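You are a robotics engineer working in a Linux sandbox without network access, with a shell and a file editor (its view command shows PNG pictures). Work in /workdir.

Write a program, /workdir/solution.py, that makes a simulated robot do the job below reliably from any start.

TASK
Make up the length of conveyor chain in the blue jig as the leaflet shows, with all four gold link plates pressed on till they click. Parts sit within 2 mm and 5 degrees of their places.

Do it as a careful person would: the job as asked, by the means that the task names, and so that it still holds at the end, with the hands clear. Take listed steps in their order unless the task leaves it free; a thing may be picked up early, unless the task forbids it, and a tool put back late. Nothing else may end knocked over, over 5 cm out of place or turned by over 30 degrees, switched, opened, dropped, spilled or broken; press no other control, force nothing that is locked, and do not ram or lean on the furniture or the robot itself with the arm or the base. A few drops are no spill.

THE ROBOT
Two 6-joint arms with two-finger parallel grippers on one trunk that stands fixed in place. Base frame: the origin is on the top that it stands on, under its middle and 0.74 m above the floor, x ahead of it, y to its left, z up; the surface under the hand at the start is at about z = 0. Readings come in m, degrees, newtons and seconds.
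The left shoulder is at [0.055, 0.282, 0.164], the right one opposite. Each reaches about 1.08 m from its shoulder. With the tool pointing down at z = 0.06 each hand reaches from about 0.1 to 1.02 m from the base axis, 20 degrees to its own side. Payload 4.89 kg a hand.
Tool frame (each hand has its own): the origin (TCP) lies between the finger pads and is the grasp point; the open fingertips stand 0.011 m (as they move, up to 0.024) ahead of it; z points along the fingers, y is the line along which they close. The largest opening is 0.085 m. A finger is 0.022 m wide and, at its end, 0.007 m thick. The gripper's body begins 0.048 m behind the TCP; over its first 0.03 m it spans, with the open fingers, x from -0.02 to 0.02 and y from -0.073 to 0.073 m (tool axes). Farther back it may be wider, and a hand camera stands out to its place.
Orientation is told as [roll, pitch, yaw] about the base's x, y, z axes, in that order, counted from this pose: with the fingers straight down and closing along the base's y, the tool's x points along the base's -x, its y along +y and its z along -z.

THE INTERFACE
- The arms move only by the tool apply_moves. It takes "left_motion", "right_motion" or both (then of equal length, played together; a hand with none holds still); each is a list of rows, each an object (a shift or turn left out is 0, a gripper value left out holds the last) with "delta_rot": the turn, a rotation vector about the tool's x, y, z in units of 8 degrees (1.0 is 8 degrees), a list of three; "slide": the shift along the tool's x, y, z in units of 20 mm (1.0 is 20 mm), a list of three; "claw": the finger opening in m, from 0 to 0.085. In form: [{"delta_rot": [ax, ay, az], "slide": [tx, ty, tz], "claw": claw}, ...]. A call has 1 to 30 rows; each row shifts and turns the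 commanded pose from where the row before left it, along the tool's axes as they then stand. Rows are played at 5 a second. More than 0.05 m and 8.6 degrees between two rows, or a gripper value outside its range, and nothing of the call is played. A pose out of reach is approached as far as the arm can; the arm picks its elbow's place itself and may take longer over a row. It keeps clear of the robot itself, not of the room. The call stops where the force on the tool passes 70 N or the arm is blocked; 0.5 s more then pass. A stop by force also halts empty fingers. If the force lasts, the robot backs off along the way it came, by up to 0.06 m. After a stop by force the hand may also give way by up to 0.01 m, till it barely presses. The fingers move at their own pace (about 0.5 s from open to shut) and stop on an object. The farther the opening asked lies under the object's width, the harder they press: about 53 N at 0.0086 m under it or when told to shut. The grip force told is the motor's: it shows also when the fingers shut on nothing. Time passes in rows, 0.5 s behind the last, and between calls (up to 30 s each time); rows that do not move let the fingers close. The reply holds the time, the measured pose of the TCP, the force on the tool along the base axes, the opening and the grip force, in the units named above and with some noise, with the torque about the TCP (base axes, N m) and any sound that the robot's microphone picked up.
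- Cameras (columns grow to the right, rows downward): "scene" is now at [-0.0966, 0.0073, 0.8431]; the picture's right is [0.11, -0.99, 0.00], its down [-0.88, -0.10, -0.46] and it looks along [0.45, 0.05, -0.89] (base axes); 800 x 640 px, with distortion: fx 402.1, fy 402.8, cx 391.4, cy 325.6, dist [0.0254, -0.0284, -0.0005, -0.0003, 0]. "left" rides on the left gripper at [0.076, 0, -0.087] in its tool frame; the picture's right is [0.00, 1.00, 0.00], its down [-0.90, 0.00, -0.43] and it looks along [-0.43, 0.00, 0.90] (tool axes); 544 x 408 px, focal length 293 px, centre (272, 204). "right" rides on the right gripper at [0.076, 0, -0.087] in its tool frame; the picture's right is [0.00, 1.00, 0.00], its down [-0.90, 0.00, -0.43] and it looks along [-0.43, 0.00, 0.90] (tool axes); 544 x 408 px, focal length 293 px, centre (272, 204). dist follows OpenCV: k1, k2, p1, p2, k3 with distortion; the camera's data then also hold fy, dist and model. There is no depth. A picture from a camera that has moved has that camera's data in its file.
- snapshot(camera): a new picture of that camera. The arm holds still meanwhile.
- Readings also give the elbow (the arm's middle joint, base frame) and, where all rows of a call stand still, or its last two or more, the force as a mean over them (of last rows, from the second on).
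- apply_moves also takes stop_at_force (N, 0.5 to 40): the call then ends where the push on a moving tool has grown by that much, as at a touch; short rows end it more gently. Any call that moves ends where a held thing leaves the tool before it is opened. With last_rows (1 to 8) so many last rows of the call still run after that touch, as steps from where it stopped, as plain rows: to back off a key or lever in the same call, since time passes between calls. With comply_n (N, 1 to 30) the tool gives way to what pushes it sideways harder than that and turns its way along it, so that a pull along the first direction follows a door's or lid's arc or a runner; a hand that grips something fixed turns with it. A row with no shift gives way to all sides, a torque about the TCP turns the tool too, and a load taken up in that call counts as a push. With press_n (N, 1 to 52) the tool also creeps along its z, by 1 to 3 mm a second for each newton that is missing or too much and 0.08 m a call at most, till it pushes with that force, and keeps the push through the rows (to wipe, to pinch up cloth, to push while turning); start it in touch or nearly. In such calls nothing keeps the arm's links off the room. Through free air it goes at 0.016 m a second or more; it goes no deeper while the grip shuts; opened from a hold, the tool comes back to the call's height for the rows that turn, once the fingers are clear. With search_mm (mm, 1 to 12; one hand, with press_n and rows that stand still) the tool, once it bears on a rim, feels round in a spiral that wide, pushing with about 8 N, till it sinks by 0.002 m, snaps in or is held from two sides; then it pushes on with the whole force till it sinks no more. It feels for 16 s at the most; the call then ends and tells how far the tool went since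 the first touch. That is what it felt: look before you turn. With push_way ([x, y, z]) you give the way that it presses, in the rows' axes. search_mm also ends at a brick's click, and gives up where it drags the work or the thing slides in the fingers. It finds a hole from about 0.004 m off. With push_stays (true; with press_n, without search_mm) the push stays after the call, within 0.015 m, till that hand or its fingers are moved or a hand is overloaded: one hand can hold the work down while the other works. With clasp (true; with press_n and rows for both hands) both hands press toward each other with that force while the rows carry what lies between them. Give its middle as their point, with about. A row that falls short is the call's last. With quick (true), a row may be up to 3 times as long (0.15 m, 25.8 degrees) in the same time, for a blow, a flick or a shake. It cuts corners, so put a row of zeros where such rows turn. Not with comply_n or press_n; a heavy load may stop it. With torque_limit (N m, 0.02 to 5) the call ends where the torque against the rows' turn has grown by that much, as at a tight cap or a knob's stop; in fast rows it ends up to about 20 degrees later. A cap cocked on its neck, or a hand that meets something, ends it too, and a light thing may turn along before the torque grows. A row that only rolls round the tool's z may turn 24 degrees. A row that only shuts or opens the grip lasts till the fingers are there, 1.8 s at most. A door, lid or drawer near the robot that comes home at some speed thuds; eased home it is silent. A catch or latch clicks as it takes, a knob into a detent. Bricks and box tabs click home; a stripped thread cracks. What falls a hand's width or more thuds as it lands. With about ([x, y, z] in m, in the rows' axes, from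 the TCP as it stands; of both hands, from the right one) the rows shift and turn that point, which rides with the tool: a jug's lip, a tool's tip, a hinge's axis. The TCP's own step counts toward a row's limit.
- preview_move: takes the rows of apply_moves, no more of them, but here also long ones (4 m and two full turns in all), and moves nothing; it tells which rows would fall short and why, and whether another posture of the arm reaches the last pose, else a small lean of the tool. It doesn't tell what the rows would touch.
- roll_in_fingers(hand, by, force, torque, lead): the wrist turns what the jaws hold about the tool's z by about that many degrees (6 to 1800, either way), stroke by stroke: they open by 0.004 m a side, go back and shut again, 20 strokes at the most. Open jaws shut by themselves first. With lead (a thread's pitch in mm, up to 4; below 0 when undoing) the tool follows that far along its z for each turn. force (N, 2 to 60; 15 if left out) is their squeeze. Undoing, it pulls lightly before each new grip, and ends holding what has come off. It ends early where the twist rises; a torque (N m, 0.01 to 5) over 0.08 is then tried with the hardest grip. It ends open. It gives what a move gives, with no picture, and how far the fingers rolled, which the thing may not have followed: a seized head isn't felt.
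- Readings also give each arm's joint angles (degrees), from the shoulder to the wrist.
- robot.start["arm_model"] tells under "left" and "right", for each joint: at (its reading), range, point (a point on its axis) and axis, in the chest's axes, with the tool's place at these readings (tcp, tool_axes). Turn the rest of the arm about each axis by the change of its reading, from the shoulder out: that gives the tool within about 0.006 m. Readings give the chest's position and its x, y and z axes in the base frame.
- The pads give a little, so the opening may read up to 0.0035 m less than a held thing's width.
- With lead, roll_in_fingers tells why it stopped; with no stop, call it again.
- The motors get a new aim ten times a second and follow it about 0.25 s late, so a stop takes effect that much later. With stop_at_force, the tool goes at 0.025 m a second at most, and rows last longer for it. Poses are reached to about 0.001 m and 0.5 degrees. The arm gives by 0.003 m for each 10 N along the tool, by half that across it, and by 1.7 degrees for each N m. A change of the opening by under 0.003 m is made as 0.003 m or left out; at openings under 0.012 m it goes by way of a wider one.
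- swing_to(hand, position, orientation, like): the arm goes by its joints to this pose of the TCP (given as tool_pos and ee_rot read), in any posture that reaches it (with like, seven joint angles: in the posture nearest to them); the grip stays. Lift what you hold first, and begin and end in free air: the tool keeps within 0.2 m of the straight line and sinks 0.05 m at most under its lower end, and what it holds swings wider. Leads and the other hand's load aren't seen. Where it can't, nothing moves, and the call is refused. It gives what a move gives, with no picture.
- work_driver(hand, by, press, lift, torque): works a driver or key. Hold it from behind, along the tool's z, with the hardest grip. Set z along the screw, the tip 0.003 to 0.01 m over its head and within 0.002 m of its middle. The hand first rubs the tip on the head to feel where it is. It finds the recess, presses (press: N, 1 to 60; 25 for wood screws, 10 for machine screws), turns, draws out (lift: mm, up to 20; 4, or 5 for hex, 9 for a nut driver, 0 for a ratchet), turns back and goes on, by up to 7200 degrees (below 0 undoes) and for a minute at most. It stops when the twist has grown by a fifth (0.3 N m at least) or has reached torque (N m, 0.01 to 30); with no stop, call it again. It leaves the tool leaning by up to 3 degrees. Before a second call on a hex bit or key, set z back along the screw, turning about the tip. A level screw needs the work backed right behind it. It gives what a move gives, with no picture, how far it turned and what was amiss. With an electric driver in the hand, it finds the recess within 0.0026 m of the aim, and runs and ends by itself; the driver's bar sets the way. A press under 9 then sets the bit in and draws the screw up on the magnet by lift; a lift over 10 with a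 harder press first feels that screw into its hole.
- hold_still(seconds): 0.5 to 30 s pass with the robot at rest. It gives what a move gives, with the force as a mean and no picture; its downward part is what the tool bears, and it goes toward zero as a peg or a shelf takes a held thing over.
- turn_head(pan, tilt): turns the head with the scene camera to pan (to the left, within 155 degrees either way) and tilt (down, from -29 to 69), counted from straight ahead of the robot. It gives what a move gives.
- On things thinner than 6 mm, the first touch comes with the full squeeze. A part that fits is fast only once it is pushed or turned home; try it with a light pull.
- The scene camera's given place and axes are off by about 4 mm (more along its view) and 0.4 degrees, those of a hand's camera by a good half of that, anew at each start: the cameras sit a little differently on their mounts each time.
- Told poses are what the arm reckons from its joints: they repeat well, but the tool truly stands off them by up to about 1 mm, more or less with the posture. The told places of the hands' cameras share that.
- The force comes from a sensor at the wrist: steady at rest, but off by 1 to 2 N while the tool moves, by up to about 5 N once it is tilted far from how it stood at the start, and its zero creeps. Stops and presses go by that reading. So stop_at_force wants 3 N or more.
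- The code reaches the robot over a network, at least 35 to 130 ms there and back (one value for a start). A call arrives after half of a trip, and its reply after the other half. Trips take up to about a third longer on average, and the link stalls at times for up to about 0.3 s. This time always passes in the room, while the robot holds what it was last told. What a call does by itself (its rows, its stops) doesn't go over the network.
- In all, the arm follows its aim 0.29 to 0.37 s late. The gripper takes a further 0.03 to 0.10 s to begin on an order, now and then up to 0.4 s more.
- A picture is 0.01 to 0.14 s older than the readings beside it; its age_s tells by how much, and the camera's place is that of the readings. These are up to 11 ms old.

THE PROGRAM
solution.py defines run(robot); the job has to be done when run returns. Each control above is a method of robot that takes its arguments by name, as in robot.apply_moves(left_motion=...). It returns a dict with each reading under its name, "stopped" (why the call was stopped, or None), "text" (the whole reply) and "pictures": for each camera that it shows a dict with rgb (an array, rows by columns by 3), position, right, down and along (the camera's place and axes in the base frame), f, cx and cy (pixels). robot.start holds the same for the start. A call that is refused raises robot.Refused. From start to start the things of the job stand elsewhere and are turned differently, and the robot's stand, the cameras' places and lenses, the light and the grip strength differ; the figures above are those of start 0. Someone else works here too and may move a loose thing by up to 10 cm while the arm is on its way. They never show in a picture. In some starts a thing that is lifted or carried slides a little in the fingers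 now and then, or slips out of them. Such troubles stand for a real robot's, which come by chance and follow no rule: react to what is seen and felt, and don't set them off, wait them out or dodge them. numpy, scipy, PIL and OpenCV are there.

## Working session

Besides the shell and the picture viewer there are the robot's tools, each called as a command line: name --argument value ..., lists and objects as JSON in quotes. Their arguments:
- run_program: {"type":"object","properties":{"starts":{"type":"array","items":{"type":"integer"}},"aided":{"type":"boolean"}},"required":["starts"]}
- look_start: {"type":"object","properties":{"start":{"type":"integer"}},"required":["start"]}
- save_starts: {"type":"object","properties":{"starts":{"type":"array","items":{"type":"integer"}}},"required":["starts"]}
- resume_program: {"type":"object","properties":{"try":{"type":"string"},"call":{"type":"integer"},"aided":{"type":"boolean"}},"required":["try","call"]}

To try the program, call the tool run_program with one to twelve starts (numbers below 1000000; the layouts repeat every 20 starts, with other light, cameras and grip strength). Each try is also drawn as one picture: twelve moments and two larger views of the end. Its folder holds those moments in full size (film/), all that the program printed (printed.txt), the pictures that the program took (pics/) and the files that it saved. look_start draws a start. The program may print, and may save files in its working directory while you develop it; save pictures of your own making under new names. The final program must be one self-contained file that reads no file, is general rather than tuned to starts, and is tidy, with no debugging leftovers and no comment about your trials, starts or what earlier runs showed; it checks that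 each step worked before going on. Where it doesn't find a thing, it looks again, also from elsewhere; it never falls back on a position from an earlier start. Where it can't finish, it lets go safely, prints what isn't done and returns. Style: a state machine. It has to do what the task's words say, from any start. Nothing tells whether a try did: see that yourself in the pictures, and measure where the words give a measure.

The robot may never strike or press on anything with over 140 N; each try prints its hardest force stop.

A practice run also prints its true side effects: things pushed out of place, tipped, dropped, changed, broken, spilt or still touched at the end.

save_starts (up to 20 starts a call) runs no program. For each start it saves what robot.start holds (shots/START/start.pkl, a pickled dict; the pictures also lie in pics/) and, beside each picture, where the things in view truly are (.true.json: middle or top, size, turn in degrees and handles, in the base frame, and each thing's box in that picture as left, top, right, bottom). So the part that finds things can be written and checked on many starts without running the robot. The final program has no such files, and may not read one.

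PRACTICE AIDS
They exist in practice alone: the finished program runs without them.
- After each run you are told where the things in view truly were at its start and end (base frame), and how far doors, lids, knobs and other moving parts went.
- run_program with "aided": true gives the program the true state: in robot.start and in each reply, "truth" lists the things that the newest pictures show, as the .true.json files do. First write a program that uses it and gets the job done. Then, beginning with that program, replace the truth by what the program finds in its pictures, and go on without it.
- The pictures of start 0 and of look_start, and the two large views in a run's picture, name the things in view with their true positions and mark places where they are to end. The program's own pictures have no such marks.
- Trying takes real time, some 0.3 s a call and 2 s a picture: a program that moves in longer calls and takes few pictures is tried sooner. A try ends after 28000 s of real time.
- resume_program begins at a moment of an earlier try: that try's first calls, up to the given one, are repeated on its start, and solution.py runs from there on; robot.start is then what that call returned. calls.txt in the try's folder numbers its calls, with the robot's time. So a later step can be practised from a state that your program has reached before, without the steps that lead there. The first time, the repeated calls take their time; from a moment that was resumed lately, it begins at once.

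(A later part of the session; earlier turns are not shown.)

run_program --starts '[412,413,414,415,416,417,418,419,420,421,422,423]'

```text
start 412: the program ran to its end; ended at 688 s after 433 calls; force stops 0; side effects: none; picture: runs/052_start412/film.png
truly, at the start (base frame, m): roller link middle [0.223, -0.042, 0.014], turned -136.0 degrees; roller link middle [0.262, 0.237, 0.014], turned -88.0 degrees; roller link middle [0.398, 0.188, 0.014], turned -150.0 degrees; roller link middle [0.455, 0.334, 0.014], turned -32.0 degrees; roller link middle [0.178, 0.133, 0.014], turned -53.0 degrees; carrier link middle [0.209, -0.129, 0.02], turned 96.0 degrees; pin link middle [0.194, -0.216, 0.02], turned 146.0 degrees; carrier link middle [0.32, -0.309, 0.02], turned 2.0 degrees; pin link middle [0.088, -0.206, 0.02], turned 53.0 degrees; link plate middle [0.446, 0.007, 0.016], turned 3.0 degrees; link plate middle [0.449, -0.051, 0.016], turned 3.0 degrees; link plate middle [0.452, -0.109, 0.016], turned 3.0 degrees; link plate middle [0.454, -0.167, 0.016], turned 3.0 degrees; leaflet middle [0.624, -0.053, 0.133], turned -90.0 degrees; plate rest middle [0.45, -0.08, 0.007], turned -87.0 degrees
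truly, at the end (base frame, m): roller link middle [0.31, 0.067, 0.03], turned -90.0 degrees; roller link middle [0.311, -0.124, 0.03], turned -90.0 degrees; roller link middle [0.311, -0.061, 0.03], turned 90.0 degrees; roller link middle [0.31, -0.187, 0.03], turned -92.0 degrees; roller link middle [0.31, 0.004, 0.03], turned -89.0 degrees; carrier link middle [0.333, 0.035, 0.032], turned -90.0 degrees; pin link middle [0.311, -0.029, 0.032], turned -90.0 degrees; carrier link middle [0.333, -0.092, 0.032], turned -90.0 degrees; pin link middle [0.31, -0.156, 0.032], turned 90.0 degrees; link plate middle [0.31, 0.036, 0.047], turned -90.0 degrees; link plate middle [0.311, -0.028, 0.047], turned -90.0 degrees; link plate middle [0.311, -0.092, 0.047], turned -90.0 degrees; link plate middle [0.31, -0.156, 0.047], turned -90.0 degrees
The chain is made up, with all four plates clicked on.

start 413: the program ran to its end; ended at 706 s after 436 calls; force stops 0; side effects: none; picture: runs/052_start413/film.png
truly, at the start (base frame, m): roller link middle [0.367, 0.217, 0.014], turned 112.0 degrees; roller link middle [0.359, 0.335, 0.014], turned 88.0 degrees; roller link middle [0.19, 0.295, 0.014], turned 91.0 degrees; roller link middle [0.062, 0.149, 0.014], turned -106.0 degrees; roller link middle [0.23, 0.408, 0.014], turned -132.0 degrees; carrier link middle [0.214, -0.262, 0.02], turned 171.0 degrees; pin link middle [0.385, -0.253, 0.02], turned 108.0 degrees; carrier link middle [0.543, -0.392, 0.02], turned 13.0 degrees; pin link middle [0.331, -0.409, 0.02], turned 73.0 degrees; link plate middle [0.439, 0.075, 0.016], turned -7.0 degrees; link plate middle [0.432, 0.018, 0.016], turned -7.0 degrees; link plate middle [0.425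, -0.04, 0.016], turned -7.0 degrees; link plate middle [0.418, -0.098, 0.016], turned -7.0 degrees; leaflet middle [0.626, 0.054, 0.133], turned -81.0 degrees; plate rest middle [0.429, -0.011, 0.007], turned -97.0 degrees
truly, at the end (base frame, m): roller link middle [0.26, 0.117, 0.03], turned 90.0 degrees; roller link middle [0.261, -0.073, 0.03], turned 90.0 degrees; roller link middle [0.26, -0.009, 0.03], turned 90.0 degrees; roller link middle [0.26, 0.054, 0.03], turned -90.0 degrees; roller link middle [0.26, -0.137, 0.03], turned -90.0 degrees; carrier link middle [0.283, 0.086, 0.032], turned -90.0 degrees; pin link middle [0.261, 0.022, 0.032], turned 90.0 degrees; carrier link middle [0.283, -0.041, 0.032], turned -90.0 degrees; pin link middle [0.261, -0.105, 0.032], turned 90.0 degrees; link plate middle [0.26, 0.086, 0.047], turned 90.0 degrees; link plate middle [0.261, 0.022, 0.047], turned 90.0 degrees; link plate middle [0.26, -0.041, 0.047], turned 90.0 degrees; link plate middle [0.261, -0.105, 0.047], turned 90.0 degrees
The chain is made up, with all four plates clicked on.

start 414: the program ran to its end; ended at 764 s after 465 calls; force stops 0; side effects: none; picture: runs/052_start414/film.png
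truly, at the start (base frame, m): roller link middle [0.341, 0.261, 0.014], turned -81.0 degrees; roller link middle [0.448, 0.194, 0.014], turned 10.0 degrees; roller link middle [0.333, 0.397, 0.014], turned -61.0 degrees; roller link middle [0.155, 0.29, 0.014], turned -43.0 degrees; roller link middle [0.179, 0.068, 0.014], turned -110.0 degrees; carrier link middle [0.202, -0.12, 0.02], turned 12.0 degrees; pin link middle [0.276, -0.318, 0.02], turned -145.0 degrees; carrier link middle [0.167, -0.352, 0.02], turned 70.0 degrees; pin link middle [0.431, -0.239, 0.02], turned -83.0 degrees; link plate middle [0.502, 0.057, 0.016], turned -13.0 degrees; link plate middle [0.489, 0.001, 0.016], turned -13.0 degrees; link plate middle [0.476, -0.056, 0.016], turned -13.0 degrees; link plate middle [0.462, -0.112, 0.016], turned -13.0 degrees; leaflet middle [0.688, -0.033, 0.133], turned -95.0 degrees; plate rest middle [0.482, -0.027, 0.007], turned -103.0 degrees
truly, at the end (base frame, m): roller link middle [0.31, -0.06, 0.03], turned -91.0 degrees; roller link middle [0.31, 0.004, 0.03], turned -90.0 degrees; roller link middle [0.31, -0.187, 0.03], turned -90.0 degrees; roller link middle [0.31, -0.123, 0.03], turned -89.0 degrees; roller link middle [0.31, 0.067, 0.03], turned -90.0 degrees; carrier link middle [0.333, 0.036, 0.032], turned -90.0 degrees; pin link middle [0.311, -0.155, 0.032], turned -90.0 degrees; carrier link middle [0.333, -0.092, 0.032], turned -90.0 degrees; pin link middle [0.311, -0.028, 0.032], turned -90.0 degrees; link plate middle [0.311, -0.155, 0.047], turned -90.0 degrees; link plate middle [0.31, 0.036, 0.047], turned -90.0 degrees; link plate middle [0.311, -0.028, 0.047], turned 90.0 degrees; link plate middle [0.31,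 -0.092, 0.047], turned 90.0 degrees
roller link 4: stopped in row 6 (right hand): the held thing left the tool; the commanded pose is now the measured one
The chain is made up, with all four plates clicked on.

start 415: the program ran to its end; ended at 683 s after 426 calls; force stops 0; side effects: none; picture: runs/052_start415/film.png
truly, at the start (base frame, m): roller link middle [0.291, 0.233, 0.014], turned 142.0 degrees; roller link middle [0.116, 0.24, 0.014], turned -58.0 degrees; roller link middle [0.397, 0.158, 0.014], turned -24.0 degrees; roller link middle [0.389, 0.338, 0.014], turned 8.0 degrees; roller link middle [0.366, 0.228, 0.014], turned 118.0 degrees; carrier link middle [0.349, -0.297, 0.02], turned 156.0 degrees; pin link middle [0.193, -0.253, 0.02], turned -80.0 degrees; carrier link middle [0.468, -0.249, 0.02], turned -144.0 degrees; pin link middle [0.376, -0.188, 0.02], turned 67.0 degrees; link plate middle [0.405, 0.077, 0.016], turned 0.0 degrees; link plate middle [0.405, 0.019, 0.016], turned 0.0 degrees; link plate middle [0.405, -0.039, 0.016], turned 0.0 degrees; link plate middle [0.405, -0.097, 0.016], turned 0.0 degrees; leaflet middle [0.631, 0.056, 0.133], turned -95.0 degrees; plate rest middle [0.405, -0.01, 0.007], turned -90.0 degrees
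truly, at the end (base frame, m): roller link middle [0.26, 0.117, 0.03], turned 90.0 degrees; roller link middle [0.26, -0.073, 0.03], turned -88.0 degrees; roller link middle [0.26, 0.054, 0.03], turned -89.0 degrees; roller link middle [0.26, -0.137, 0.03], turned -91.0 degrees; roller link middle [0.261, -0.01, 0.03], turned 90.0 degrees; carrier link middle [0.283, -0.043, 0.032], turned -92.0 degrees; pin link middle [0.261, -0.105, 0.032], turned -90.0 degrees; carrier link middle [0.283, 0.085, 0.032], turned -90.0 degrees; pin link middle [0.26, 0.022, 0.032], turned 91.0 degrees; link plate middle [0.26, 0.085, 0.047], turned 90.0 degrees; link plate middle [0.26, 0.022, 0.047], turned 91.0 degrees; link plate middle [0.26, -0.042, 0.047], turned 88.0 degrees; link plate middle [0.261, -0.105, 0.047], turned 90.0 degrees
The chain is made up, with all four plates clicked on.

start 416: the program ran to its end; ended at 695 s after 432 calls; force stops 0; side effects: none; picture: runs/052_start416/film.png
truly, at the start (base frame, m): roller link middle [0.375, 0.14, 0.014], turned 68.0 degrees; roller link middle [0.121, 0.166, 0.014], turned 91.0 degrees; roller link middle [0.218, 0.187, 0.014], turned -61.0 degrees; roller link middle [0.476, 0.256, 0.014], turned 49.0 degrees; roller link middle [0.12, 0.013, 0.014], turned -126.0 degrees; carrier link middle [0.244, -0.378, 0.02], turned -92.0 degrees; pin link middle [0.112, -0.255, 0.02], turned -179.0 degrees; carrier link middle [0.426, -0.207, 0.02], turned -113.0 degrees; link plate middle [0.394, 0.061, 0.016], turned 2.0 degrees; link plate middle [0.396, 0.003, 0.016], turned 2.0 degrees; link plate middle [0.398, -0.055, 0.016], turned 2.0 degrees; link plate middle [0.399, -0.113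, 0.016], turned 2.0 degrees; leaflet middle [0.621, -0.056, 0.133], turned -85.0 degrees; plate rest middle [0.397, -0.026, 0.007], turned -88.0 degrees
truly, at the end (base frame, m): roller link middle [0.26, -0.046, 0.03], turned 90.0 degrees; roller link middle [0.26, -0.173, 0.03], turned 90.0 degrees; roller link middle [0.26, -0.11, 0.03], turned -90.0 degrees; roller link middle [0.26, -0.237, 0.03], turned 90.0 degrees; roller link middle [0.26, 0.017, 0.03], turned -90.0 degrees; carrier link middle [0.283, -0.142, 0.032], turned -90.0 degrees; pin link middle [0.26, -0.078, 0.032], turned -90.0 degrees; carrier link middle [0.283, -0.014, 0.032], turned -90.0 degrees; pin link middle [0.26, -0.205, 0.032], turned -90.0 degrees; link plate middle [0.26, -0.141, 0.047], turned 90.0 degrees; link plate middle [0.26, -0.014, 0.047], turned 90.0 degrees; link plate middle [0.26, -0.205, 0.047], turned -90.0 degrees; link plate middle [0.26, -0.078, 0.047], turned 90.0 degrees
The chain is made up, with all four plates clicked on.

start 417: the program ran to its end; ended at 768 s after 445 calls; force stops 0; side effects: none; picture: runs/052_start417/film.png
truly, at the start (base frame, m): roller link middle [0.21, 0.093, 0.014], turned -49.0 degrees; roller link middle [0.526, 0.123, 0.014], turned 87.0 degrees; roller link middle [0.435, 0.284, 0.014], turned 170.0 degrees; roller link middle [0.115, 0.062, 0.014], turned -140.0 degrees; roller link middle [0.224, 0.246, 0.014], turned -22.0 degrees; carrier link middle [0.249, -0.286, 0.02], turned 14.0 degrees; pin link middle [0.201, -0.199, 0.02], turned 138.0 degrees; carrier link middle [0.486, -0.209, 0.02], turned 11.0 degrees; pin link middle [0.214, -0.114, 0.02], turned -140.0 degrees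; link plate middle [0.451, 0.16, 0.016], turned 1.0 degrees; link plate middle [0.452, 0.102, 0.016], turned 1.0 degrees; link plate middle [0.452, 0.044, 0.016], turned 1.0 degrees; link plate middle [0.453, -0.014, 0.016], turned 1.0 degrees; leaflet middle [0.676, 0.068, 0.133], turned -96.0 degrees; plate rest middle [0.452, 0.073, 0.007], turned -89.0 degrees
truly, at the end (base frame, m): roller link middle [0.31, 0.104, 0.03], turned -90.0 degrees; roller link middle [0.31, -0.023, 0.03], turned 90.0 degrees; roller link middle [0.31, -0.087, 0.03], turned 90.0 degrees; roller link middle [0.31, 0.04, 0.03], turned -91.0 degrees; roller link middle [0.31, 0.167, 0.03], turned 90.0 degrees; carrier link middle [0.333, 0.008, 0.032], turned -90.0 degrees; pin link middle [0.31, -0.055, 0.032], turned 90.0 degrees; carrier link middle [0.333, 0.135, 0.032], turned -90.0 degrees; pin link middle [0.31, 0.072, 0.032], turned -90.0 degrees; link plate middle [0.31, 0.135, 0.047], turned -90.0 degrees; link plate middle [0.31, 0.072, 0.047], turned -90.0 degrees; link plate middle [0.31, -0.055, 0.047], turned -90.0 degrees; link plate middle [0.31, 0.008, 0.047], turned -90.0 degrees
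roller link 2: it does not lie where it seemed to
The chain is made up, with all four plates clicked on.

start 418: the program ran to its end; ended at 957 s after 597 calls; force stops 0; side effects: none; picture: runs/052_start418/film.png
truly, at the start (base frame, m): roller link middle [0.394, 0.225, 0.014], turned 130.0 degrees; roller link middle [0.13, 0.262, 0.014], turned -162.0 degrees; roller link middle [0.255, 0.295, 0.014], turned -92.0 degrees; roller link middle [0.12, 0.04, 0.014], turned -100.0 degrees; roller link middle [0.339, 0.335, 0.014], turned -3.0 degrees; carrier link middle [0.199, -0.122, 0.02], turned 64.0 degrees; pin link middle [0.225, -0.266, 0.02], turned -4.0 degrees; carrier link middle [0.193, -0.345, 0.02], turned 164.0 degrees; pin link middle [0.501, -0.338, 0.02], turned 73.0 degrees; link plate middle [0.485, 0.069, 0.016], turned -7.0 degrees; link plate middle [0.478, 0.012, 0.016], turned -7.0 degrees; link plate middle [0.471, -0.046, 0.016], turned -7.0 degrees; link plate middle [0.463, -0.103, 0.016], turned -7.0 degrees; leaflet middle [0.666, 0.011, 0.133], turned -87.0 degrees; plate rest middle [0.474, -0.017, 0.007], turned -97.0 degrees
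truly, at the end (base frame, m): roller link middle [0.31, 0.067, 0.03], turned 90.0 degrees; roller link middle [0.31, -0.123, 0.03], turned 92.0 degrees; roller link middle [0.31, -0.06, 0.03], turned -91.0 degrees; roller link middle [0.31, 0.004, 0.03], turned -90.0 degrees; roller link middle [0.31, -0.187, 0.03], turned -91.0 degrees; carrier link middle [0.333, 0.036, 0.032], turned -90.0 degrees; pin link middle [0.311, -0.028, 0.032], turned 90.0 degrees; carrier link middle [0.333, -0.092, 0.032], turned -90.0 degrees; pin link middle [0.311, -0.155, 0.032], turned 90.0 degrees; link plate middle [0.311, -0.155, 0.047], turned 90.0 degrees; link plate middle [0.31, 0.036, 0.047], turned -90.0 degrees; link plate middle [0.311, -0.028, 0.047], turned 90.0 degrees; link plate middle [0.31, -0.092, 0.047], turned 90.0 degrees
roller link 2: stopped in row 5 (left hand): the held thing left the tool; the commanded pose is now the measured one
link plate 4: stopped in row 2 (right hand): the held thing left the tool; the commanded pose is now the measured one
link plate 4: drawn aside, to be taken from there
link plate 4: it has not clicked
link plate 4: set down, to be taken anew
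link plate 4: stopped in row 19 (right hand): the held thing left the tool; the commanded pose is now the measured one
link plate 4: set down, to be taken anew
The chain is made up, with all four plates clicked on.

start 419: the program ran to its end; ended at 903 s after 552 calls; force stops 0; side effects: none; picture: runs/052_start419/film.png
truly, at the start (base frame, m): roller link middle [0.197, -0.01, 0.014], turned 15.0 degrees; roller link middle [0.355, 0.18, 0.014], turned -154.0 degrees; roller link middle [0.376, 0.346, 0.014], turned 106.0 degrees; roller link middle [0.575, 0.259, 0.014], turned -132.0 degrees; roller link middle [0.419, 0.238, 0.014], turned 180.0 degrees; carrier link middle [0.287, -0.315, 0.02], turned -122.0 degrees; pin link middle [0.484, -0.311, 0.02], turned -13.0 degrees; carrier link middle [0.398, -0.384, 0.02], turned -11.0 degrees; pin link middle [0.476, -0.226, 0.02], turned -180.0 degrees; link plate middle [0.471, 0.062, 0.016], turned 7.0 degrees; link plate middle [0.478, 0.004, 0.016], turned 7.0 degrees; link plate middle [0.484, -0.054, 0.016], turned 7.0 degrees; link plate middle [0.491, -0.111, 0.016], turned 7.0 degrees; leaflet middle [0.661, -0.073, 0.133], turned -86.0 degrees; plate rest middle [0.481, -0.025, 0.007], turned -83.0 degrees
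truly, at the end (base frame, m): roller link middle [0.311, 0.003, 0.03], turned 90.0 degrees; roller link middle [0.31, 0.067, 0.03], turned 90.0 degrees; roller link middle [0.31, -0.187, 0.03], turned 90.0 degrees; roller link middle [0.31, -0.124, 0.03], turned 91.0 degrees; roller link middle [0.311, -0.06, 0.03], turned 90.0 degrees; carrier link middle [0.333, 0.036, 0.032], turned -90.0 degrees; pin link middle [0.311, -0.155, 0.032], turned 90.0 degrees; carrier link middle [0.333, -0.092, 0.032], turned -90.0 degrees; pin link middle [0.311, -0.029, 0.032], turned -90.0 degrees; link plate middle [0.311, 0.036, 0.047], turned -90.0 degrees; link plate middle [0.311, -0.029, 0.047], turned -90.0 degrees; link plate middle [0.31, -0.092, 0.047], turned -90.0 degrees; link plate middle [0.311, -0.155, 0.047], turned 90.0 degrees
link plate 4: stopped in row 4 (left hand): the held thing left the tool; the commanded pose is now the measured one
link plate 4: stopped in row 4 (right hand): the held thing left the tool; the commanded pose is now the measured one
link plate 4: it has not clicked
link plate 4: set down, to be taken anew
link plate 4: set down, to be taken anew
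The chain is made up, with all four plates clicked on.

start 420: the program ran to its end; ended at 701 s after 430 calls; force stops 0; side effects: none; picture: runs/052_start420/film.png
truly, at the start (base frame, m): roller link middle [0.195, 0.066, 0.014], turned 16.0 degrees; roller link middle [0.217, 0.149, 0.014], turned -173.0 degrees; roller link middle [0.615, 0.288, 0.014], turned 36.0 degrees; roller link middle [0.253, 0.268, 0.014], turned -24.0 degrees; roller link middle [0.347, 0.426, 0.014], turned 41.0 degrees; carrier link middle [0.433, -0.18, 0.02], turned -48.0 degrees; pin link middle [0.118, -0.201, 0.02], turned 69.0 degrees; carrier link middle [0.259, -0.345, 0.02], turned 175.0 degrees; pin link middle [0.185, -0.052, 0.02], turned -65.0 degrees; link plate middle [0.491, 0.15, 0.016], turned -3.0 degrees; link plate middle [0.489, 0.092, 0.016], turned -3.0 degrees; link plate middle [0.486, 0.034, 0.016], turned -3.0 degrees; link plate middle [0.483, -0.024, 0.016], turned -3.0 degrees; leaflet middle [0.677, -0.07, 0.133], turned -92.0 degrees; plate rest middle [0.487, 0.063, 0.007], turned -93.0 degrees
truly, at the end (base frame, m): roller link middle [0.311, 0.104, 0.03], turned 90.0 degrees; roller link middle [0.31, 0.167, 0.03], turned -90.0 degrees; roller link middle [0.31, -0.024, 0.03], turned 91.0 degrees; roller link middle [0.31, 0.04, 0.03], turned -90.0 degrees; roller link middle [0.311, -0.087, 0.03], turned -91.0 degrees; carrier link middle [0.333, 0.136, 0.032], turned -90.0 degrees; pin link middle [0.311, -0.055, 0.032], turned 90.0 degrees; carrier link middle [0.333, 0.008, 0.032], turned -90.0 degrees; pin link middle [0.311, 0.072, 0.032], turned -90.0 degrees; link plate middle [0.311, 0.136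, 0.047], turned 90.0 degrees; link plate middle [0.311, -0.055, 0.047], turned 90.0 degrees; link plate middle [0.311, 0.072, 0.047], turned 90.0 degrees; link plate middle [0.31, 0.008, 0.047], turned 90.0 degrees
The chain is made up, with all four plates clicked on.

start 421: the program ran to its end; ended at 728 s after 434 calls; force stops 0; side effects: none; picture: runs/052_start421/film.png
truly, at the start (base frame, m): roller link middle [0.37, 0.408, 0.014], turned 118.0 degrees; roller link middle [0.167, 0.185, 0.014], turned 86.0 degrees; roller link middle [0.172, 0.081, 0.014], turned 139.0 degrees; roller link middle [0.057, 0.242, 0.014], turned -32.0 degrees; roller link middle [0.475, 0.146, 0.014], turned 179.0 degrees; carrier link middle [0.224, -0.318, 0.02], turned -155.0 degrees; pin link middle [0.189, -0.061, 0.02], turned 101.0 degrees; carrier link middle [0.36, -0.378, 0.02], turned -86.0 degrees; pin link middle [0.445, -0.237, 0.02], turned -102.0 degrees; link plate middle [0.456, 0.064, 0.016], turned 7.0 degrees; link plate middle [0.464, 0.007, 0.016], turned 7.0 degrees; link plate middle [0.471, -0.051, 0.016], turned 7.0 degrees; link plate middle [0.478, -0.108, 0.016], turned 7.0 degrees; plate rest middle [0.467, -0.022, 0.007], turned -83.0 degrees; leaflet middle [0.695, 0.122, 0.133], turned -85.0 degrees
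truly, at the end (base frame, m): roller link middle [0.31, -0.087, 0.03], turned 90.0 degrees; roller link middle [0.31, 0.167, 0.03], turned 90.0 degrees; roller link middle [0.31, 0.104, 0.03], turned 90.0 degrees; roller link middle [0.31, -0.023, 0.03], turned -90.0 degrees; roller link middle [0.31, 0.04, 0.03], turned 90.0 degrees; carrier link middle [0.333, 0.135, 0.032], turned -90.0 degrees; pin link middle [0.31, 0.072, 0.032], turned 90.0 degrees; carrier link middle [0.333, 0.009, 0.032], turned -90.0 degrees; pin link middle [0.31, -0.055, 0.032], turned -90.0 degrees; link plate middle [0.31, 0.136, 0.047], turned 90.0 degrees; link plate middle [0.31, 0.072, 0.047], turned 90.0 degrees; link plate middle [0.31, 0.009, 0.047], turned 90.0 degrees; link plate middle [0.31, -0.055, 0.047], turned 90.0 degrees
The chain is made up, with all four plates clicked on.

start 422: the program ran to its end; ended at 701 s after 434 calls; force stops 0; side effects: none; picture: runs/052_start422/film.png
truly, at the start (base frame, m): roller link middle [0.524, 0.293, 0.014], turned -9.0 degrees; roller link middle [0.144, -0.082, 0.014], turned 171.0 degrees; roller link middle [0.238, 0.055, 0.014], turned 126.0 degrees; roller link middle [0.314, 0.3, 0.014], turned 158.0 degrees; roller link middle [0.488, 0.169, 0.014], turned 61.0 degrees; carrier link middle [0.375, -0.268, 0.02], turned 94.0 degrees; pin link middle [0.459, -0.299, 0.02], turned 86.0 degrees; carrier link middle [0.322, -0.401, 0.02], turned 60.0 degrees; pin link middle [0.244, -0.132, 0.02], turned 77.0 degrees; link plate middle [0.443, 0.04, 0.016], turned 2.0 degrees; link plate middle [0.445, -0.018, 0.016], turned 2.0 degrees; link plate middle [0.447, -0.076, 0.016], turned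 2.0 degrees; link plate middle [0.449, -0.134, 0.016], turned 2.0 degrees; leaflet middle [0.647, -0.054, 0.133], turned -92.0 degrees; plate rest middle [0.446, -0.047, 0.007], turned -88.0 degrees
truly, at the end (base frame, m): roller link middle [0.31, -0.187, 0.03], turned -90.0 degrees; roller link middle [0.31, 0.003, 0.03], turned 90.0 degrees; roller link middle [0.31, 0.067, 0.03], turned 90.0 degrees; roller link middle [0.31, -0.124, 0.03], turned 90.0 degrees; roller link middle [0.31, -0.061, 0.03], turned 89.0 degrees; carrier link middle [0.333, 0.034, 0.032], turned -90.0 degrees; pin link middle [0.31, -0.156, 0.032], turned 90.0 degrees; carrier link middle [0.333, -0.092, 0.032], turned -90.0 degrees; pin link middle [0.31, -0.029, 0.032], turned 90.0 degrees; link plate middle [0.31, 0.035, 0.047], turned -90.0 degrees; link plate middle [0.31, -0.029, 0.047], turned -90.0 degrees; link plate middle [0.31, -0.092, 0.047], turned -90.0 degrees; link plate middle [0.31, -0.156, 0.047], turned -90.0 degrees
roller link 1: it does not lie where it seemed to
The chain is made up, with all four plates clicked on.

start 423: the program ran to its end; ended at 813 s after 483 calls; force stops 0; side effects: none; picture: runs/052_start423/film.png
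truly, at the start (base frame, m): roller link middle [0.265, 0.327, 0.014], turned 100.0 degrees; roller link middle [0.357, 0.274, 0.014], turned 31.0 degrees; roller link middle [0.308, 0.198, 0.014], turned -177.0 degrees; roller link middle [0.217, 0.003, 0.014], turned -162.0 degrees; roller link middle [0.451, 0.219, 0.014], turned 51.0 degrees; carrier link middle [0.508, -0.455, 0.02], turned 42.0 degrees; pin link middle [0.172, -0.284, 0.02], turned -62.0 degrees; carrier link middle [0.299, -0.318, 0.02], turned -137.0 degrees; pin link middle [0.419, -0.369, 0.02], turned 176.0 degrees; link plate middle [0.451, 0.127, 0.016], turned 8.0 degrees; link plate middle [0.459, 0.07, 0.016], turned 8.0 degrees; link plate middle [0.467, 0.012, 0.016], turned 8.0 degrees; link plate middle [0.474, -0.045, 0.016], turned 8.0 degrees; leaflet middle [0.662, -0.024, 0.133], turned -99.0 degrees; plate rest middle [0.463, 0.041, 0.007], turned -82.0 degrees
truly, at the end (base frame, m): roller link middle [0.31, -0.187, 0.03], turned 90.0 degrees; roller link middle [0.311, -0.124, 0.03], turned 90.0 degrees; roller link middle [0.31, 0.003, 0.03], turned 89.0 degrees; roller link middle [0.31, 0.067, 0.03], turned -90.0 degrees; roller link middle [0.31, -0.06, 0.03], turned 90.0 degrees; carrier link middle [0.333, -0.092, 0.032], turned -90.0 degrees; pin link middle [0.31, -0.028, 0.032], turned -90.0 degrees; carrier link middle [0.333, 0.035, 0.032], turned -90.0 degrees; pin link middle [0.311, -0.155, 0.032], turned -90.0 degrees; link plate middle [0.311, -0.155, 0.047], turned 90.0 degrees; link plate middle [0.311, 0.035, 0.047], turned 90.0 degrees; link plate middle [0.311, -0.092, 0.047], turned 90.0 degrees; link plate middle [0.31, -0.028, 0.047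], turned 90.0 degrees
roller link 3: stopped in row 5 (left hand): the held thing left the tool; the commanded pose is now the measured one
link plate 2: stopped in row 4 (right hand): the held thing left the tool; the commanded pose is now the measured one
The chain is made up, with all four plates clicked on.
```

View /workdir/runs/052_start418/film.png

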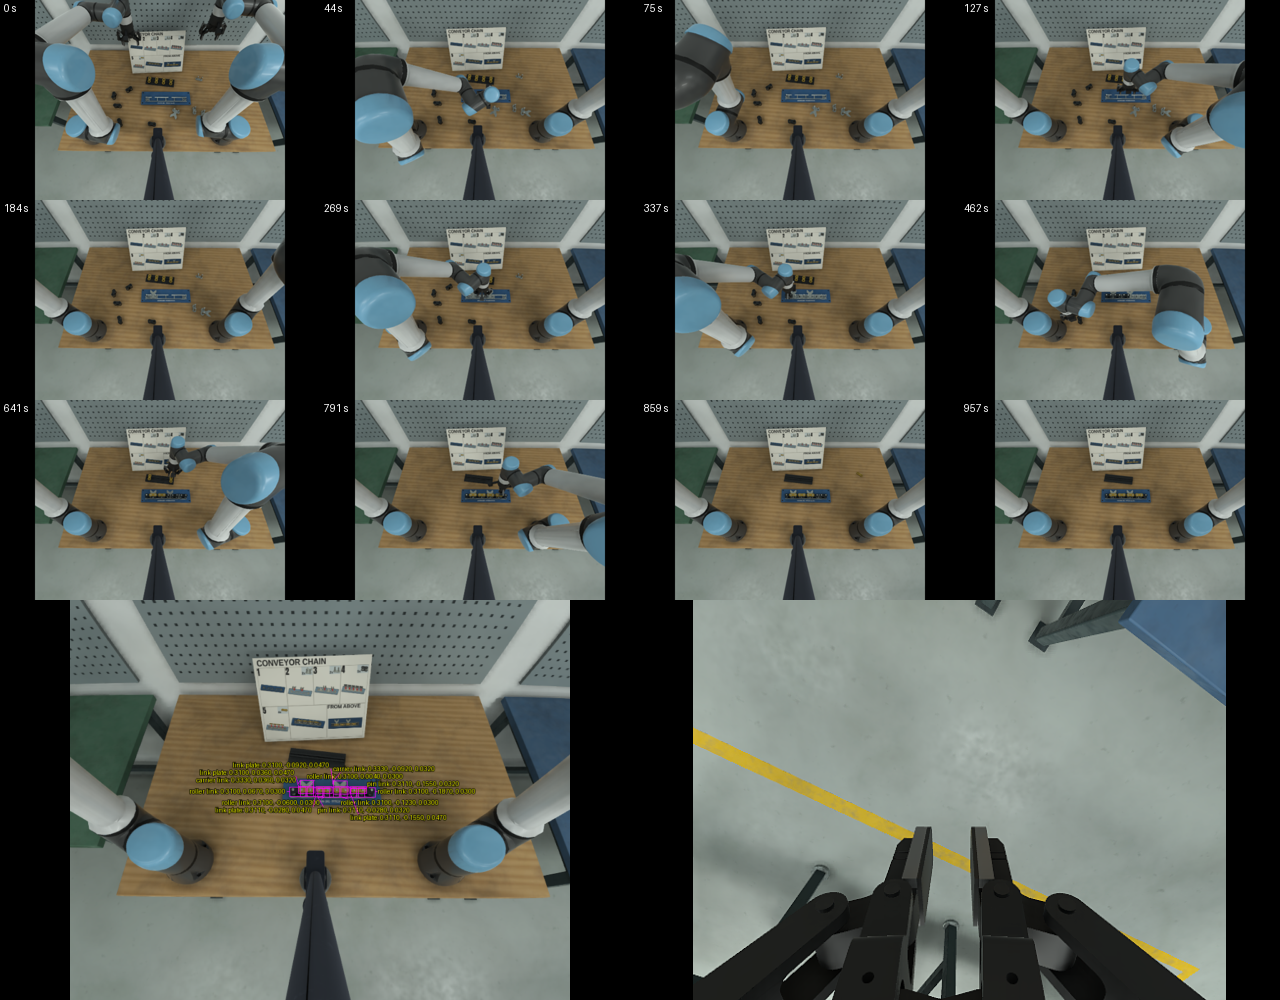

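```bash
cd /workdir; ls runs/052_start418; head -c 600 runs/052_start418/calls.txt; echo; for s in $(seq 412 423); do echo -n "$s snaps: $(grep -c -i snap\\b runs/052_start$s/calls.txt) thuds: $(grep -c -i thud runs/052_start$s/calls.txt); "; done; echo; cmp solution.py dev/final_v4.py && echo is_v4; df -h /workdir | tail -1
```

```text
calls.txt
film
film.png
pics
printed.txt
solution.py
1 1.2 s apply_moves
2 2.5 s apply_moves
3 3.5 s turn_head
4 3.8 s preview_move
5 10.5 s apply_moves
6 11.4 s apply_moves
7 11.6 s preview_move
8 18.3 s apply_moves
9 19.6 s apply_moves
10 19.7 s snapshot
11 21.0 s preview_move
12 27.9 s apply_moves
13 30.8 s apply_moves
14 30.9 s snapshot
15 35.5 s preview_move
16 40.0 s apply_moves
17 40.0 s snapshot
18 44.4 s preview_move
19 46.5 s apply_moves
20 46.6 s snapshot
21 51.4 s preview_move
22 54.6 s apply_moves
23 54.7 s snapshot
24 59.0 s preview_move
25 62.5 s apply_moves
26 62.6 s snapshot
27 68.5 s preview_move
28 75.2 s apply_moves
29 79.3 s
412 snaps: 0 thuds: 0; 413 snaps: 0 thuds: 0; 414 snaps: 0 thuds: 0; 415 snaps: 0 thuds: 0; 416 snaps: 0 thuds: 0; 417 snaps: 0 thuds: 0; 418 snaps: 0 thuds: 0; 419 snaps: 0 thuds: 0; 420 snaps: 0 thuds: 0; 421 snaps: 0 thuds: 0; 422 snaps: 0 thuds: 0; 423 snaps: 0 thuds: 0; 
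is_v4
/dev/vda        252G  2.8G   79G   4% /
```

run_program --starts '[424,425,426,427,428,429,430,431]'

```text
start 424: the program ran to its end; ended at 722 s after 456 calls; force stops 0; side effects: none; picture: runs/053_start424/film.png
truly, at the start (base frame, m): roller link middle [0.265, 0.568, 0.014], turned -62.0 degrees; roller link middle [0.336, 0.469, 0.014], turned 83.0 degrees; roller link middle [0.18, 0.407, 0.014], turned -155.0 degrees; roller link middle [0.333, 0.395, 0.014], turned -25.0 degrees; roller link middle [0.096, 0.191, 0.014], turned 26.0 degrees; carrier link middle [0.342, -0.247, 0.02], turned 106.0 degrees; pin link middle [0.081, -0.137, 0.02], turned -27.0 degrees; carrier link middle [0.242, -0.139, 0.02], turned 113.0 degrees; pin link middle [0.093, -0.042, 0.02], turned 75.0 degrees; link plate middle [0.438, 0.257, 0.016], turned -5.0 degrees; link plate middle [0.433, 0.2, 0.016], turned -5.0 degrees; link plate middle [0.427, 0.142, 0.016], turned -5.0 degrees; link plate middle [0.422, 0.084, 0.016], turned -5.0 degrees
truly, at the end (base frame, m): roller link middle [0.26, 0.013, 0.03], turned 89.0 degrees; roller link middle [0.261, 0.077, 0.03], turned -90.0 degrees; roller link middle [0.26, 0.141, 0.03], turned 90.0 degrees; roller link middle [0.26, 0.267, 0.03], turned 90.0 degrees; roller link middle [0.26, 0.204, 0.03], turned 91.0 degrees; carrier link middle [0.283, 0.109, 0.032], turned -90.0 degrees; pin link middle [0.261, 0.172, 0.032], turned -90.0 degrees; carrier link middle [0.283, 0.235, 0.032], turned -90.0 degrees; pin link middle [0.261, 0.045, 0.032], turned 90.0 degrees; link plate middle [0.261, 0.045, 0.047], turned -90.0 degrees; link plate middle [0.261, 0.235, 0.047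], turned -90.0 degrees; link plate middle [0.261, 0.172, 0.047], turned -90.0 degrees; link plate middle [0.261, 0.109, 0.047], turned -90.0 degrees
roller link 3: set down, to be taken anew
The chain is made up, with all four plates clicked on.

start 425: the program ran to its end; ended at 721 s after 455 calls; force stops 0; side effects: none; picture: runs/053_start425/film.png
truly, at the start (base frame, m): roller link middle [0.24, 0.053, 0.014], turned 128.0 degrees; roller link middle [0.21, 0.187, 0.014], turned -152.0 degrees; roller link middle [0.473, 0.255, 0.014], turned -148.0 degrees; roller link middle [0.148, 0.253, 0.014], turned 13.0 degrees; roller link middle [0.387, 0.488, 0.014], turned -87.0 degrees; carrier link middle [0.364, -0.254, 0.02], turned -168.0 degrees; pin link middle [0.202, -0.307, 0.02], turned 122.0 degrees; carrier link middle [0.297, -0.466, 0.02], turned 133.0 degrees; pin link middle [0.207, -0.081, 0.02], turned -28.0 degrees; link plate middle [0.479, 0.162, 0.016], turned -10.0 degrees; link plate middle [0.468, 0.105, 0.016], turned -10.0 degrees; link plate middle [0.458, 0.048, 0.016], turned -10.0 degrees; link plate middle [0.447, -0.009, 0.016], turned -10.0 degrees; leaflet middle [0.667, 0.053, 0.133], turned -88.0 degrees; plate rest middle [0.463, 0.077, 0.007], turned -100.0 degrees
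truly, at the end (base frame, m): roller link middle [0.31, 0.104, 0.03], turned 91.0 degrees; roller link middle [0.31, 0.167, 0.03], turned -90.0 degrees; roller link middle [0.311, -0.024, 0.03], turned -90.0 degrees; roller link middle [0.311, 0.04, 0.03], turned 90.0 degrees; roller link middle [0.31, -0.087, 0.03], turned 89.0 degrees; carrier link middle [0.333, 0.136, 0.032], turned -90.0 degrees; pin link middle [0.31, -0.056, 0.032], turned 90.0 degrees; carrier link middle [0.333, 0.008, 0.032], turned -90.0 degrees; pin link middle [0.311, 0.072, 0.032], turned -90.0 degrees; link plate middle [0.31, -0.056, 0.047], turned -90.0 degrees; link plate middle [0.31, 0.136, 0.047], turned -90.0 degrees; link plate middle [0.311, 0.072, 0.047], turned -90.0 degrees; link plate middle [0.311, 0.008, 0.047], turned -90.0 degrees
roller link 2: it does not lie where it seemed to
The chain is made up, with all four plates clicked on.

start 426: the program ran to its end; ended at 688 s after 432 calls; force stops 0; side effects: none; picture: runs/053_start426/film.png
truly, at the start (base frame, m): roller link middle [0.415, 0.251, 0.014], turned 5.0 degrees; roller link middle [0.317, 0.293, 0.014], turned -26.0 degrees; roller link middle [0.602, 0.339, 0.014], turned 35.0 degrees; roller link middle [0.279, 0.493, 0.014], turned -149.0 degrees; roller link middle [0.464, 0.364, 0.014], turned 135.0 degrees; carrier link middle [0.191, 0.049, 0.02], turned -31.0 degrees; pin link middle [0.411, -0.329, 0.02], turned -95.0 degrees; carrier link middle [0.438, -0.21, 0.02], turned -62.0 degrees; pin link middle [0.375, -0.429, 0.02], turned -156.0 degrees; link plate middle [0.502, 0.081, 0.016], turned -8.0 degrees; link plate middle [0.495, 0.023, 0.016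], turned -8.0 degrees; link plate middle [0.487, -0.034, 0.016], turned -8.0 degrees; link plate middle [0.479, -0.092, 0.016], turned -8.0 degrees; leaflet middle [0.671, -0.009, 0.133], turned -94.0 degrees; plate rest middle [0.491, -0.006, 0.007], turned -98.0 degrees
truly, at the end (base frame, m): roller link middle [0.31, 0.103, 0.03], turned 91.0 degrees; roller link middle [0.31, 0.167, 0.03], turned 90.0 degrees; roller link middle [0.31, -0.024, 0.03], turned -89.0 degrees; roller link middle [0.31, -0.087, 0.03], turned 91.0 degrees; roller link middle [0.31, 0.04, 0.03], turned 88.0 degrees; carrier link middle [0.333, 0.135, 0.032], turned -90.0 degrees; pin link middle [0.31, 0.071, 0.032], turned -90.0 degrees; carrier link middle [0.332, 0.008, 0.032], turned -90.0 degrees; pin link middle [0.31, -0.056, 0.032], turned -90.0 degrees; link plate middle [0.31, 0.135, 0.047], turned -90.0 degrees; link plate middle [0.31, 0.071, 0.047], turned -90.0 degrees; link plate middle [0.31, 0.008, 0.047], turned -90.0 degrees; link plate middle [0.31, -0.056, 0.047], turned -90.0 degrees
The chain is made up, with all four plates clicked on.

start 427: the program ran to its end; ended at 690 s after 432 calls; force stops 0; side effects: none; picture: runs/053_start427/film.png
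truly, at the start (base frame, m): roller link middle [0.369, 0.454, 0.014], turned -90.0 degrees; roller link middle [0.137, 0.167, 0.014], turned -9.0 degrees; roller link middle [0.357, 0.298, 0.014], turned -122.0 degrees; roller link middle [0.186, 0.245, 0.014], turned 70.0 degrees; roller link middle [0.418, 0.311, 0.014], turned -105.0 degrees; carrier link middle [0.188, -0.038, 0.02], turned 155.0 degrees; pin link middle [0.417, -0.278, 0.02], turned -161.0 degrees; carrier link middle [0.287, -0.222, 0.02], turned 155.0 degrees; pin link middle [0.416, -0.419, 0.02], turned -155.0 degrees; link plate middle [0.479, 0.199, 0.016], turned -1.0 degrees; link plate middle [0.478, 0.141, 0.016], turned -1.0 degrees; link plate middle [0.478, 0.083, 0.016], turned -1.0 degrees; link plate middle [0.477, 0.025, 0.016], turned -1.0 degrees; leaflet middle [0.646, 0.114, 0.133], turned -85.0 degrees; plate rest middle [0.478, 0.112, 0.007], turned -91.0 degrees
truly, at the end (base frame, m): roller link middle [0.31, -0.087, 0.03], turned 90.0 degrees; roller link middle [0.31, 0.104, 0.03], turned -89.0 degrees; roller link middle [0.31, 0.167, 0.03], turned -91.0 degrees; roller link middle [0.31, 0.04, 0.03], turned 89.0 degrees; roller link middle [0.31, -0.024, 0.03], turned -90.0 degrees; carrier link middle [0.333, 0.135, 0.032], turned -90.0 degrees; pin link middle [0.31, 0.072, 0.032], turned -90.0 degrees; carrier link middle [0.333, 0.008, 0.032], turned -90.0 degrees; pin link middle [0.31, -0.056, 0.032], turned -90.0 degrees; link plate middle [0.31, -0.056, 0.047], turned -90.0 degrees; link plate middle [0.31, 0.135, 0.047], turned -90.0 degrees; link plate middle [0.31, 0.072, 0.047], turned -90.0 degrees; link plate middle [0.31, 0.008, 0.047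], turned -90.0 degrees
The chain is made up, with all four plates clicked on.

start 428: the program ran to its end; ended at 864 s after 528 calls; force stops 0; side effects: none; picture: runs/053_start428/film.png
truly, at the start (base frame, m): roller link middle [0.432, 0.191, 0.014], turned -26.0 degrees; roller link middle [0.181, 0.079, 0.014], turned 152.0 degrees; roller link middle [0.555, 0.383, 0.014], turned -144.0 degrees; roller link middle [0.079, 0.195, 0.014], turned -92.0 degrees; roller link middle [0.25, 0.364, 0.014], turned -45.0 degrees; carrier link middle [0.404, -0.202, 0.02], turned -65.0 degrees; pin link middle [0.392, -0.321, 0.02], turned 108.0 degrees; carrier link middle [0.204, -0.228, 0.02], turned 133.0 degrees; pin link middle [0.264, -0.309, 0.02], turned 170.0 degrees; link plate middle [0.491, 0.063, 0.016], turned -14.0 degrees; link plate middle [0.477, 0.007, 0.016], turned -14.0 degrees; link plate middle [0.462, -0.05, 0.016], turned -14.0 degrees; link plate middle [0.448, -0.106, 0.016], turned -14.0 degrees; leaflet middle [0.675, 0.028, 0.133], turned -90.0 degrees; plate rest middle [0.469, -0.021, 0.007], turned -104.0 degrees
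truly, at the end (base frame, m): roller link middle [0.31, 0.167, 0.03], turned -90.0 degrees; roller link middle [0.31, 0.104, 0.03], turned 90.0 degrees; roller link middle [0.31, -0.087, 0.03], turned 89.0 degrees; roller link middle [0.31, 0.04, 0.03], turned -90.0 degrees; roller link middle [0.31, -0.023, 0.03], turned -91.0 degrees; carrier link middle [0.333, 0.136, 0.032], turned -90.0 degrees; pin link middle [0.31, -0.055, 0.032], turned 90.0 degrees; carrier link middle [0.333, 0.009, 0.032], turned -90.0 degrees; pin link middle [0.311, 0.072, 0.032], turned -90.0 degrees; link plate middle [0.31, 0.136, 0.047], turned 90.0 degrees; link plate middle [0.311, 0.072, 0.047], turned 90.0 degrees; link plate middle [0.311, 0.009, 0.047], turned 90.0 degrees; link plate middle [0.31, -0.055, 0.047], turned 90.0 degrees
carrier link 1: stopped in row 5 (right hand): the held thing left the tool; the commanded pose is now the measured one
carrier link 1: stopped in row 5 (right hand): the held thing left the tool; the commanded pose is now the measured one
link plate 1: stopped in row 6 (left hand): the held thing left the tool; the commanded pose is now the measured one
link plate 2: stopped in row 10 (right hand): the held thing left the tool; the commanded pose is now the measured one
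The chain is made up, with all four plates clicked on.

start 429: the program ran to its end; ended at 735 s after 459 calls; force stops 0; side effects: none; picture: runs/053_start429/film.png
truly, at the start (base frame, m): roller link middle [0.19, 0.142, 0.014], turned -61.0 degrees; roller link middle [0.505, 0.333, 0.014], turned 38.0 degrees; roller link middle [0.146, 0.27, 0.014], turned -143.0 degrees; roller link middle [0.481, 0.159, 0.014], turned -146.0 degrees; roller link middle [0.345, 0.37, 0.014], turned 108.0 degrees; carrier link middle [0.214, -0.346, 0.02], turned 106.0 degrees; pin link middle [0.402, -0.249, 0.02], turned 102.0 degrees; carrier link middle [0.208, 0.023, 0.02], turned 75.0 degrees; pin link middle [0.294, -0.246, 0.02], turned -145.0 degrees; link plate middle [0.475, 0.072, 0.016], turned 3.0 degrees; link plate middle [0.478, 0.014, 0.016], turned 3.0 degrees; link plate middle [0.481, -0.044, 0.016], turned 3.0 degrees; link plate middle [0.484, -0.102, 0.016], turned 3.0 degrees; leaflet middle [0.665, -0.033, 0.133], turned -92.0 degrees; plate rest middle [0.479, -0.015, 0.007], turned -87.0 degrees
truly, at the end (base frame, m): roller link middle [0.31, 0.167, 0.03], turned -90.0 degrees; roller link middle [0.31, -0.087, 0.03], turned 89.0 degrees; roller link middle [0.31, 0.04, 0.03], turned -91.0 degrees; roller link middle [0.31, 0.103, 0.03], turned -89.0 degrees; roller link middle [0.31, -0.023, 0.03], turned 91.0 degrees; carrier link middle [0.333, 0.008, 0.032], turned -90.0 degrees; pin link middle [0.311, -0.055, 0.032], turned 90.0 degrees; carrier link middle [0.333, 0.135, 0.032], turned -90.0 degrees; pin link middle [0.311, 0.072, 0.032], turned -90.0 degrees; link plate middle [0.31, 0.135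, 0.047], turned 90.0 degrees; link plate middle [0.311, -0.055, 0.047], turned 90.0 degrees; link plate middle [0.311, 0.072, 0.047], turned 90.0 degrees; link plate middle [0.31, 0.008, 0.047], turned 90.0 degrees
carrier link 2: it is no longer where it was
The chain is made up, with all four plates clicked on.

start 430: the program ran to its end; ended at 652 s after 433 calls; force stops 0; side effects: none; picture: runs/053_start430/film.png
truly, at the start (base frame, m): roller link middle [0.058, 0.139, 0.014], turned -113.0 degrees; roller link middle [0.368, 0.204, 0.014], turned 64.0 degrees; roller link middle [0.572, 0.238, 0.014], turned 97.0 degrees; roller link middle [0.438, 0.232, 0.014], turned 42.0 degrees; roller link middle [0.123, 0.208, 0.014], turned 116.0 degrees; carrier link middle [0.147, -0.242, 0.02], turned 12.0 degrees; pin link middle [0.37, -0.207, 0.02], turned 104.0 degrees; carrier link middle [0.335, -0.331, 0.02], turned 170.0 degrees; link plate middle [0.438, 0.043, 0.016], turned 0.0 degrees; link plate middle [0.438, -0.015, 0.016], turned 0.0 degrees; link plate middle [0.438, -0.073, 0.016], turned 0.0 degrees; link plate middle [0.437, -0.131, 0.016], turned 0.0 degrees; leaflet middle [0.643, -0.058, 0.133], turned -86.0 degrees; plate rest middle [0.438, -0.044, 0.007], turned -90.0 degrees
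truly, at the end (base frame, m): roller link middle [0.26, -0.01, 0.03], turned -91.0 degrees; roller link middle [0.26, 0.117, 0.03], turned 90.0 degrees; roller link middle [0.26, -0.137, 0.03], turned 90.0 degrees; roller link middle [0.261, -0.074, 0.03], turned 90.0 degrees; roller link middle [0.26, 0.053, 0.03], turned 90.0 degrees; carrier link middle [0.283, 0.085, 0.032], turned -90.0 degrees; pin link middle [0.261, 0.022, 0.032], turned 90.0 degrees; carrier link middle [0.283, -0.042, 0.032], turned -90.0 degrees; pin link middle [0.261, -0.105, 0.032], turned -90.0 degrees; link plate middle [0.26, 0.085, 0.047], turned 90.0 degrees; link plate middle [0.26, -0.042, 0.047], turned 90.0 degrees; link plate middle [0.261, -0.105, 0.047], turned 90.0 degrees; link plate middle [0.261, 0.022, 0.047], turned 90.0 degrees
The chain is made up, with all four plates clicked on.

start 431: the program ran to its end; ended at 817 s after 497 calls; force stops 0; side effects: none; picture: runs/053_start431/film.png
truly, at the start (base frame, m): roller link middle [0.284, 0.181, 0.014], turned 64.0 degrees; roller link middle [0.13, -0.04, 0.014], turned -137.0 degrees; roller link middle [0.443, 0.073, 0.014], turned 127.0 degrees; roller link middle [0.09, 0.145, 0.014], turned -16.0 degrees; roller link middle [0.325, 0.339, 0.014], turned -46.0 degrees; carrier link middle [0.144, -0.219, 0.02], turned -105.0 degrees; pin link middle [0.29, -0.499, 0.02], turned -87.0 degrees; carrier link middle [0.376, -0.274, 0.02], turned 95.0 degrees; pin link middle [0.436, -0.378, 0.02], turned 118.0 degrees; link plate middle [0.442, -0.022, 0.016], turned -5.0 degrees; link plate middle [0.437, -0.08, 0.016], turned -5.0 degrees; link plate middle [0.432, -0.137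, 0.016], turned -5.0 degrees; link plate middle [0.427, -0.195, 0.016], turned -5.0 degrees; leaflet middle [0.638, -0.02, 0.133], turned -84.0 degrees; plate rest middle [0.435, -0.108, 0.007], turned -95.0 degrees
truly, at the end (base frame, m): roller link middle [0.26, 0.067, 0.03], turned -90.0 degrees; roller link middle [0.26, 0.004, 0.03], turned -90.0 degrees; roller link middle [0.261, -0.06, 0.03], turned 90.0 degrees; roller link middle [0.261, -0.123, 0.03], turned -90.0 degrees; roller link middle [0.26, -0.187, 0.03], turned -91.0 degrees; carrier link middle [0.283, 0.036, 0.032], turned -90.0 degrees; pin link middle [0.261, -0.155, 0.032], turned -90.0 degrees; carrier link middle [0.283, -0.091, 0.032], turned -90.0 degrees; pin link middle [0.26, -0.028, 0.032], turned 90.0 degrees; link plate middle [0.26, 0.036, 0.047], turned 90.0 degrees; link plate middle [0.26, -0.028, 0.047], turned 90.0 degrees; link plate middle [0.261, -0.091, 0.047], turned 90.0 degrees; link plate middle [0.261, -0.155, 0.047], turned 90.0 degrees
roller link 1: stopped in row 5 (right hand): the held thing left the tool; the commanded pose is now the measured one
roller link 1: set down, to be taken anew
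roller link 1: stopped in row 14 (left hand): the held thing left the tool; the commanded pose is now the measured one
The chain is made up, with all four plates clicked on.
```

```bash
cd /workdir; cmp solution.py runs/053_start431/solution.py && echo "same file as in the last tries"
grep -n -i -E "DBG|open\(|pickle|truth|\.save|imwrite|start [0-9]|trial|earlier run" solution.py; echo "comments:"; grep -n "#" solution.py | cut -c1-120 | grep -v -- "-----"
python - <<'P'
import ast,re
src=open('solution.py').read(); t=ast.parse(src)
names=[n.name for n in ast.walk(t) if isinstance(n,(ast.FunctionDef,ast.ClassDef))]
names+=[x.id for n in t.body if isinstance(n,ast.Assign) for g in n.targets for x in ast.walk(g) if isinstance(x,ast.Name)]
print("unused:",[n for n in set(names) if len(re.findall(r'\b'+n+r'\b',src))<2 and not n.startswith('__')])
P
echo "drops per try:"; for d in runs/052_start4* runs/053_start4*; do n=$(grep -c "left the tool" $d/printed.txt); [ $n -gt 0 ] && echo -n "${d##*start}:$n "; done; echo
ls runs/053_start428/film | tail -4; ls runs/053_start428/pics | grep -v json | tail -3
python - <<'P'
from PIL import Image
import glob
f=sorted(glob.glob('/workdir/runs/053_start428/film/*'))
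print([(x.split('/')[-1],Image.open(x).size) for x in f if x.endswith(('png','jpg'))][-3:])
P
```

```text
same file as in the last tries
comments:
771:    # readings
796:    # kinematics
875:    # moves
1605:    # helpers
1690:    # getting ready
1739:    # finding a part and taking it
1865:    # putting it in its seat
1952:    # troubles and endings
unused: []
drops per try:
414:1 418:3 419:2 423:2 428:4 431:2 
08_592s.png
09_695s.png
10_772s.png
11_864s.png
542_right.png
545_right.png
556_right.png
[('09_695s.png', (640, 400)), ('10_772s.png', (640, 400)), ('11_864s.png', (640, 400))]
```

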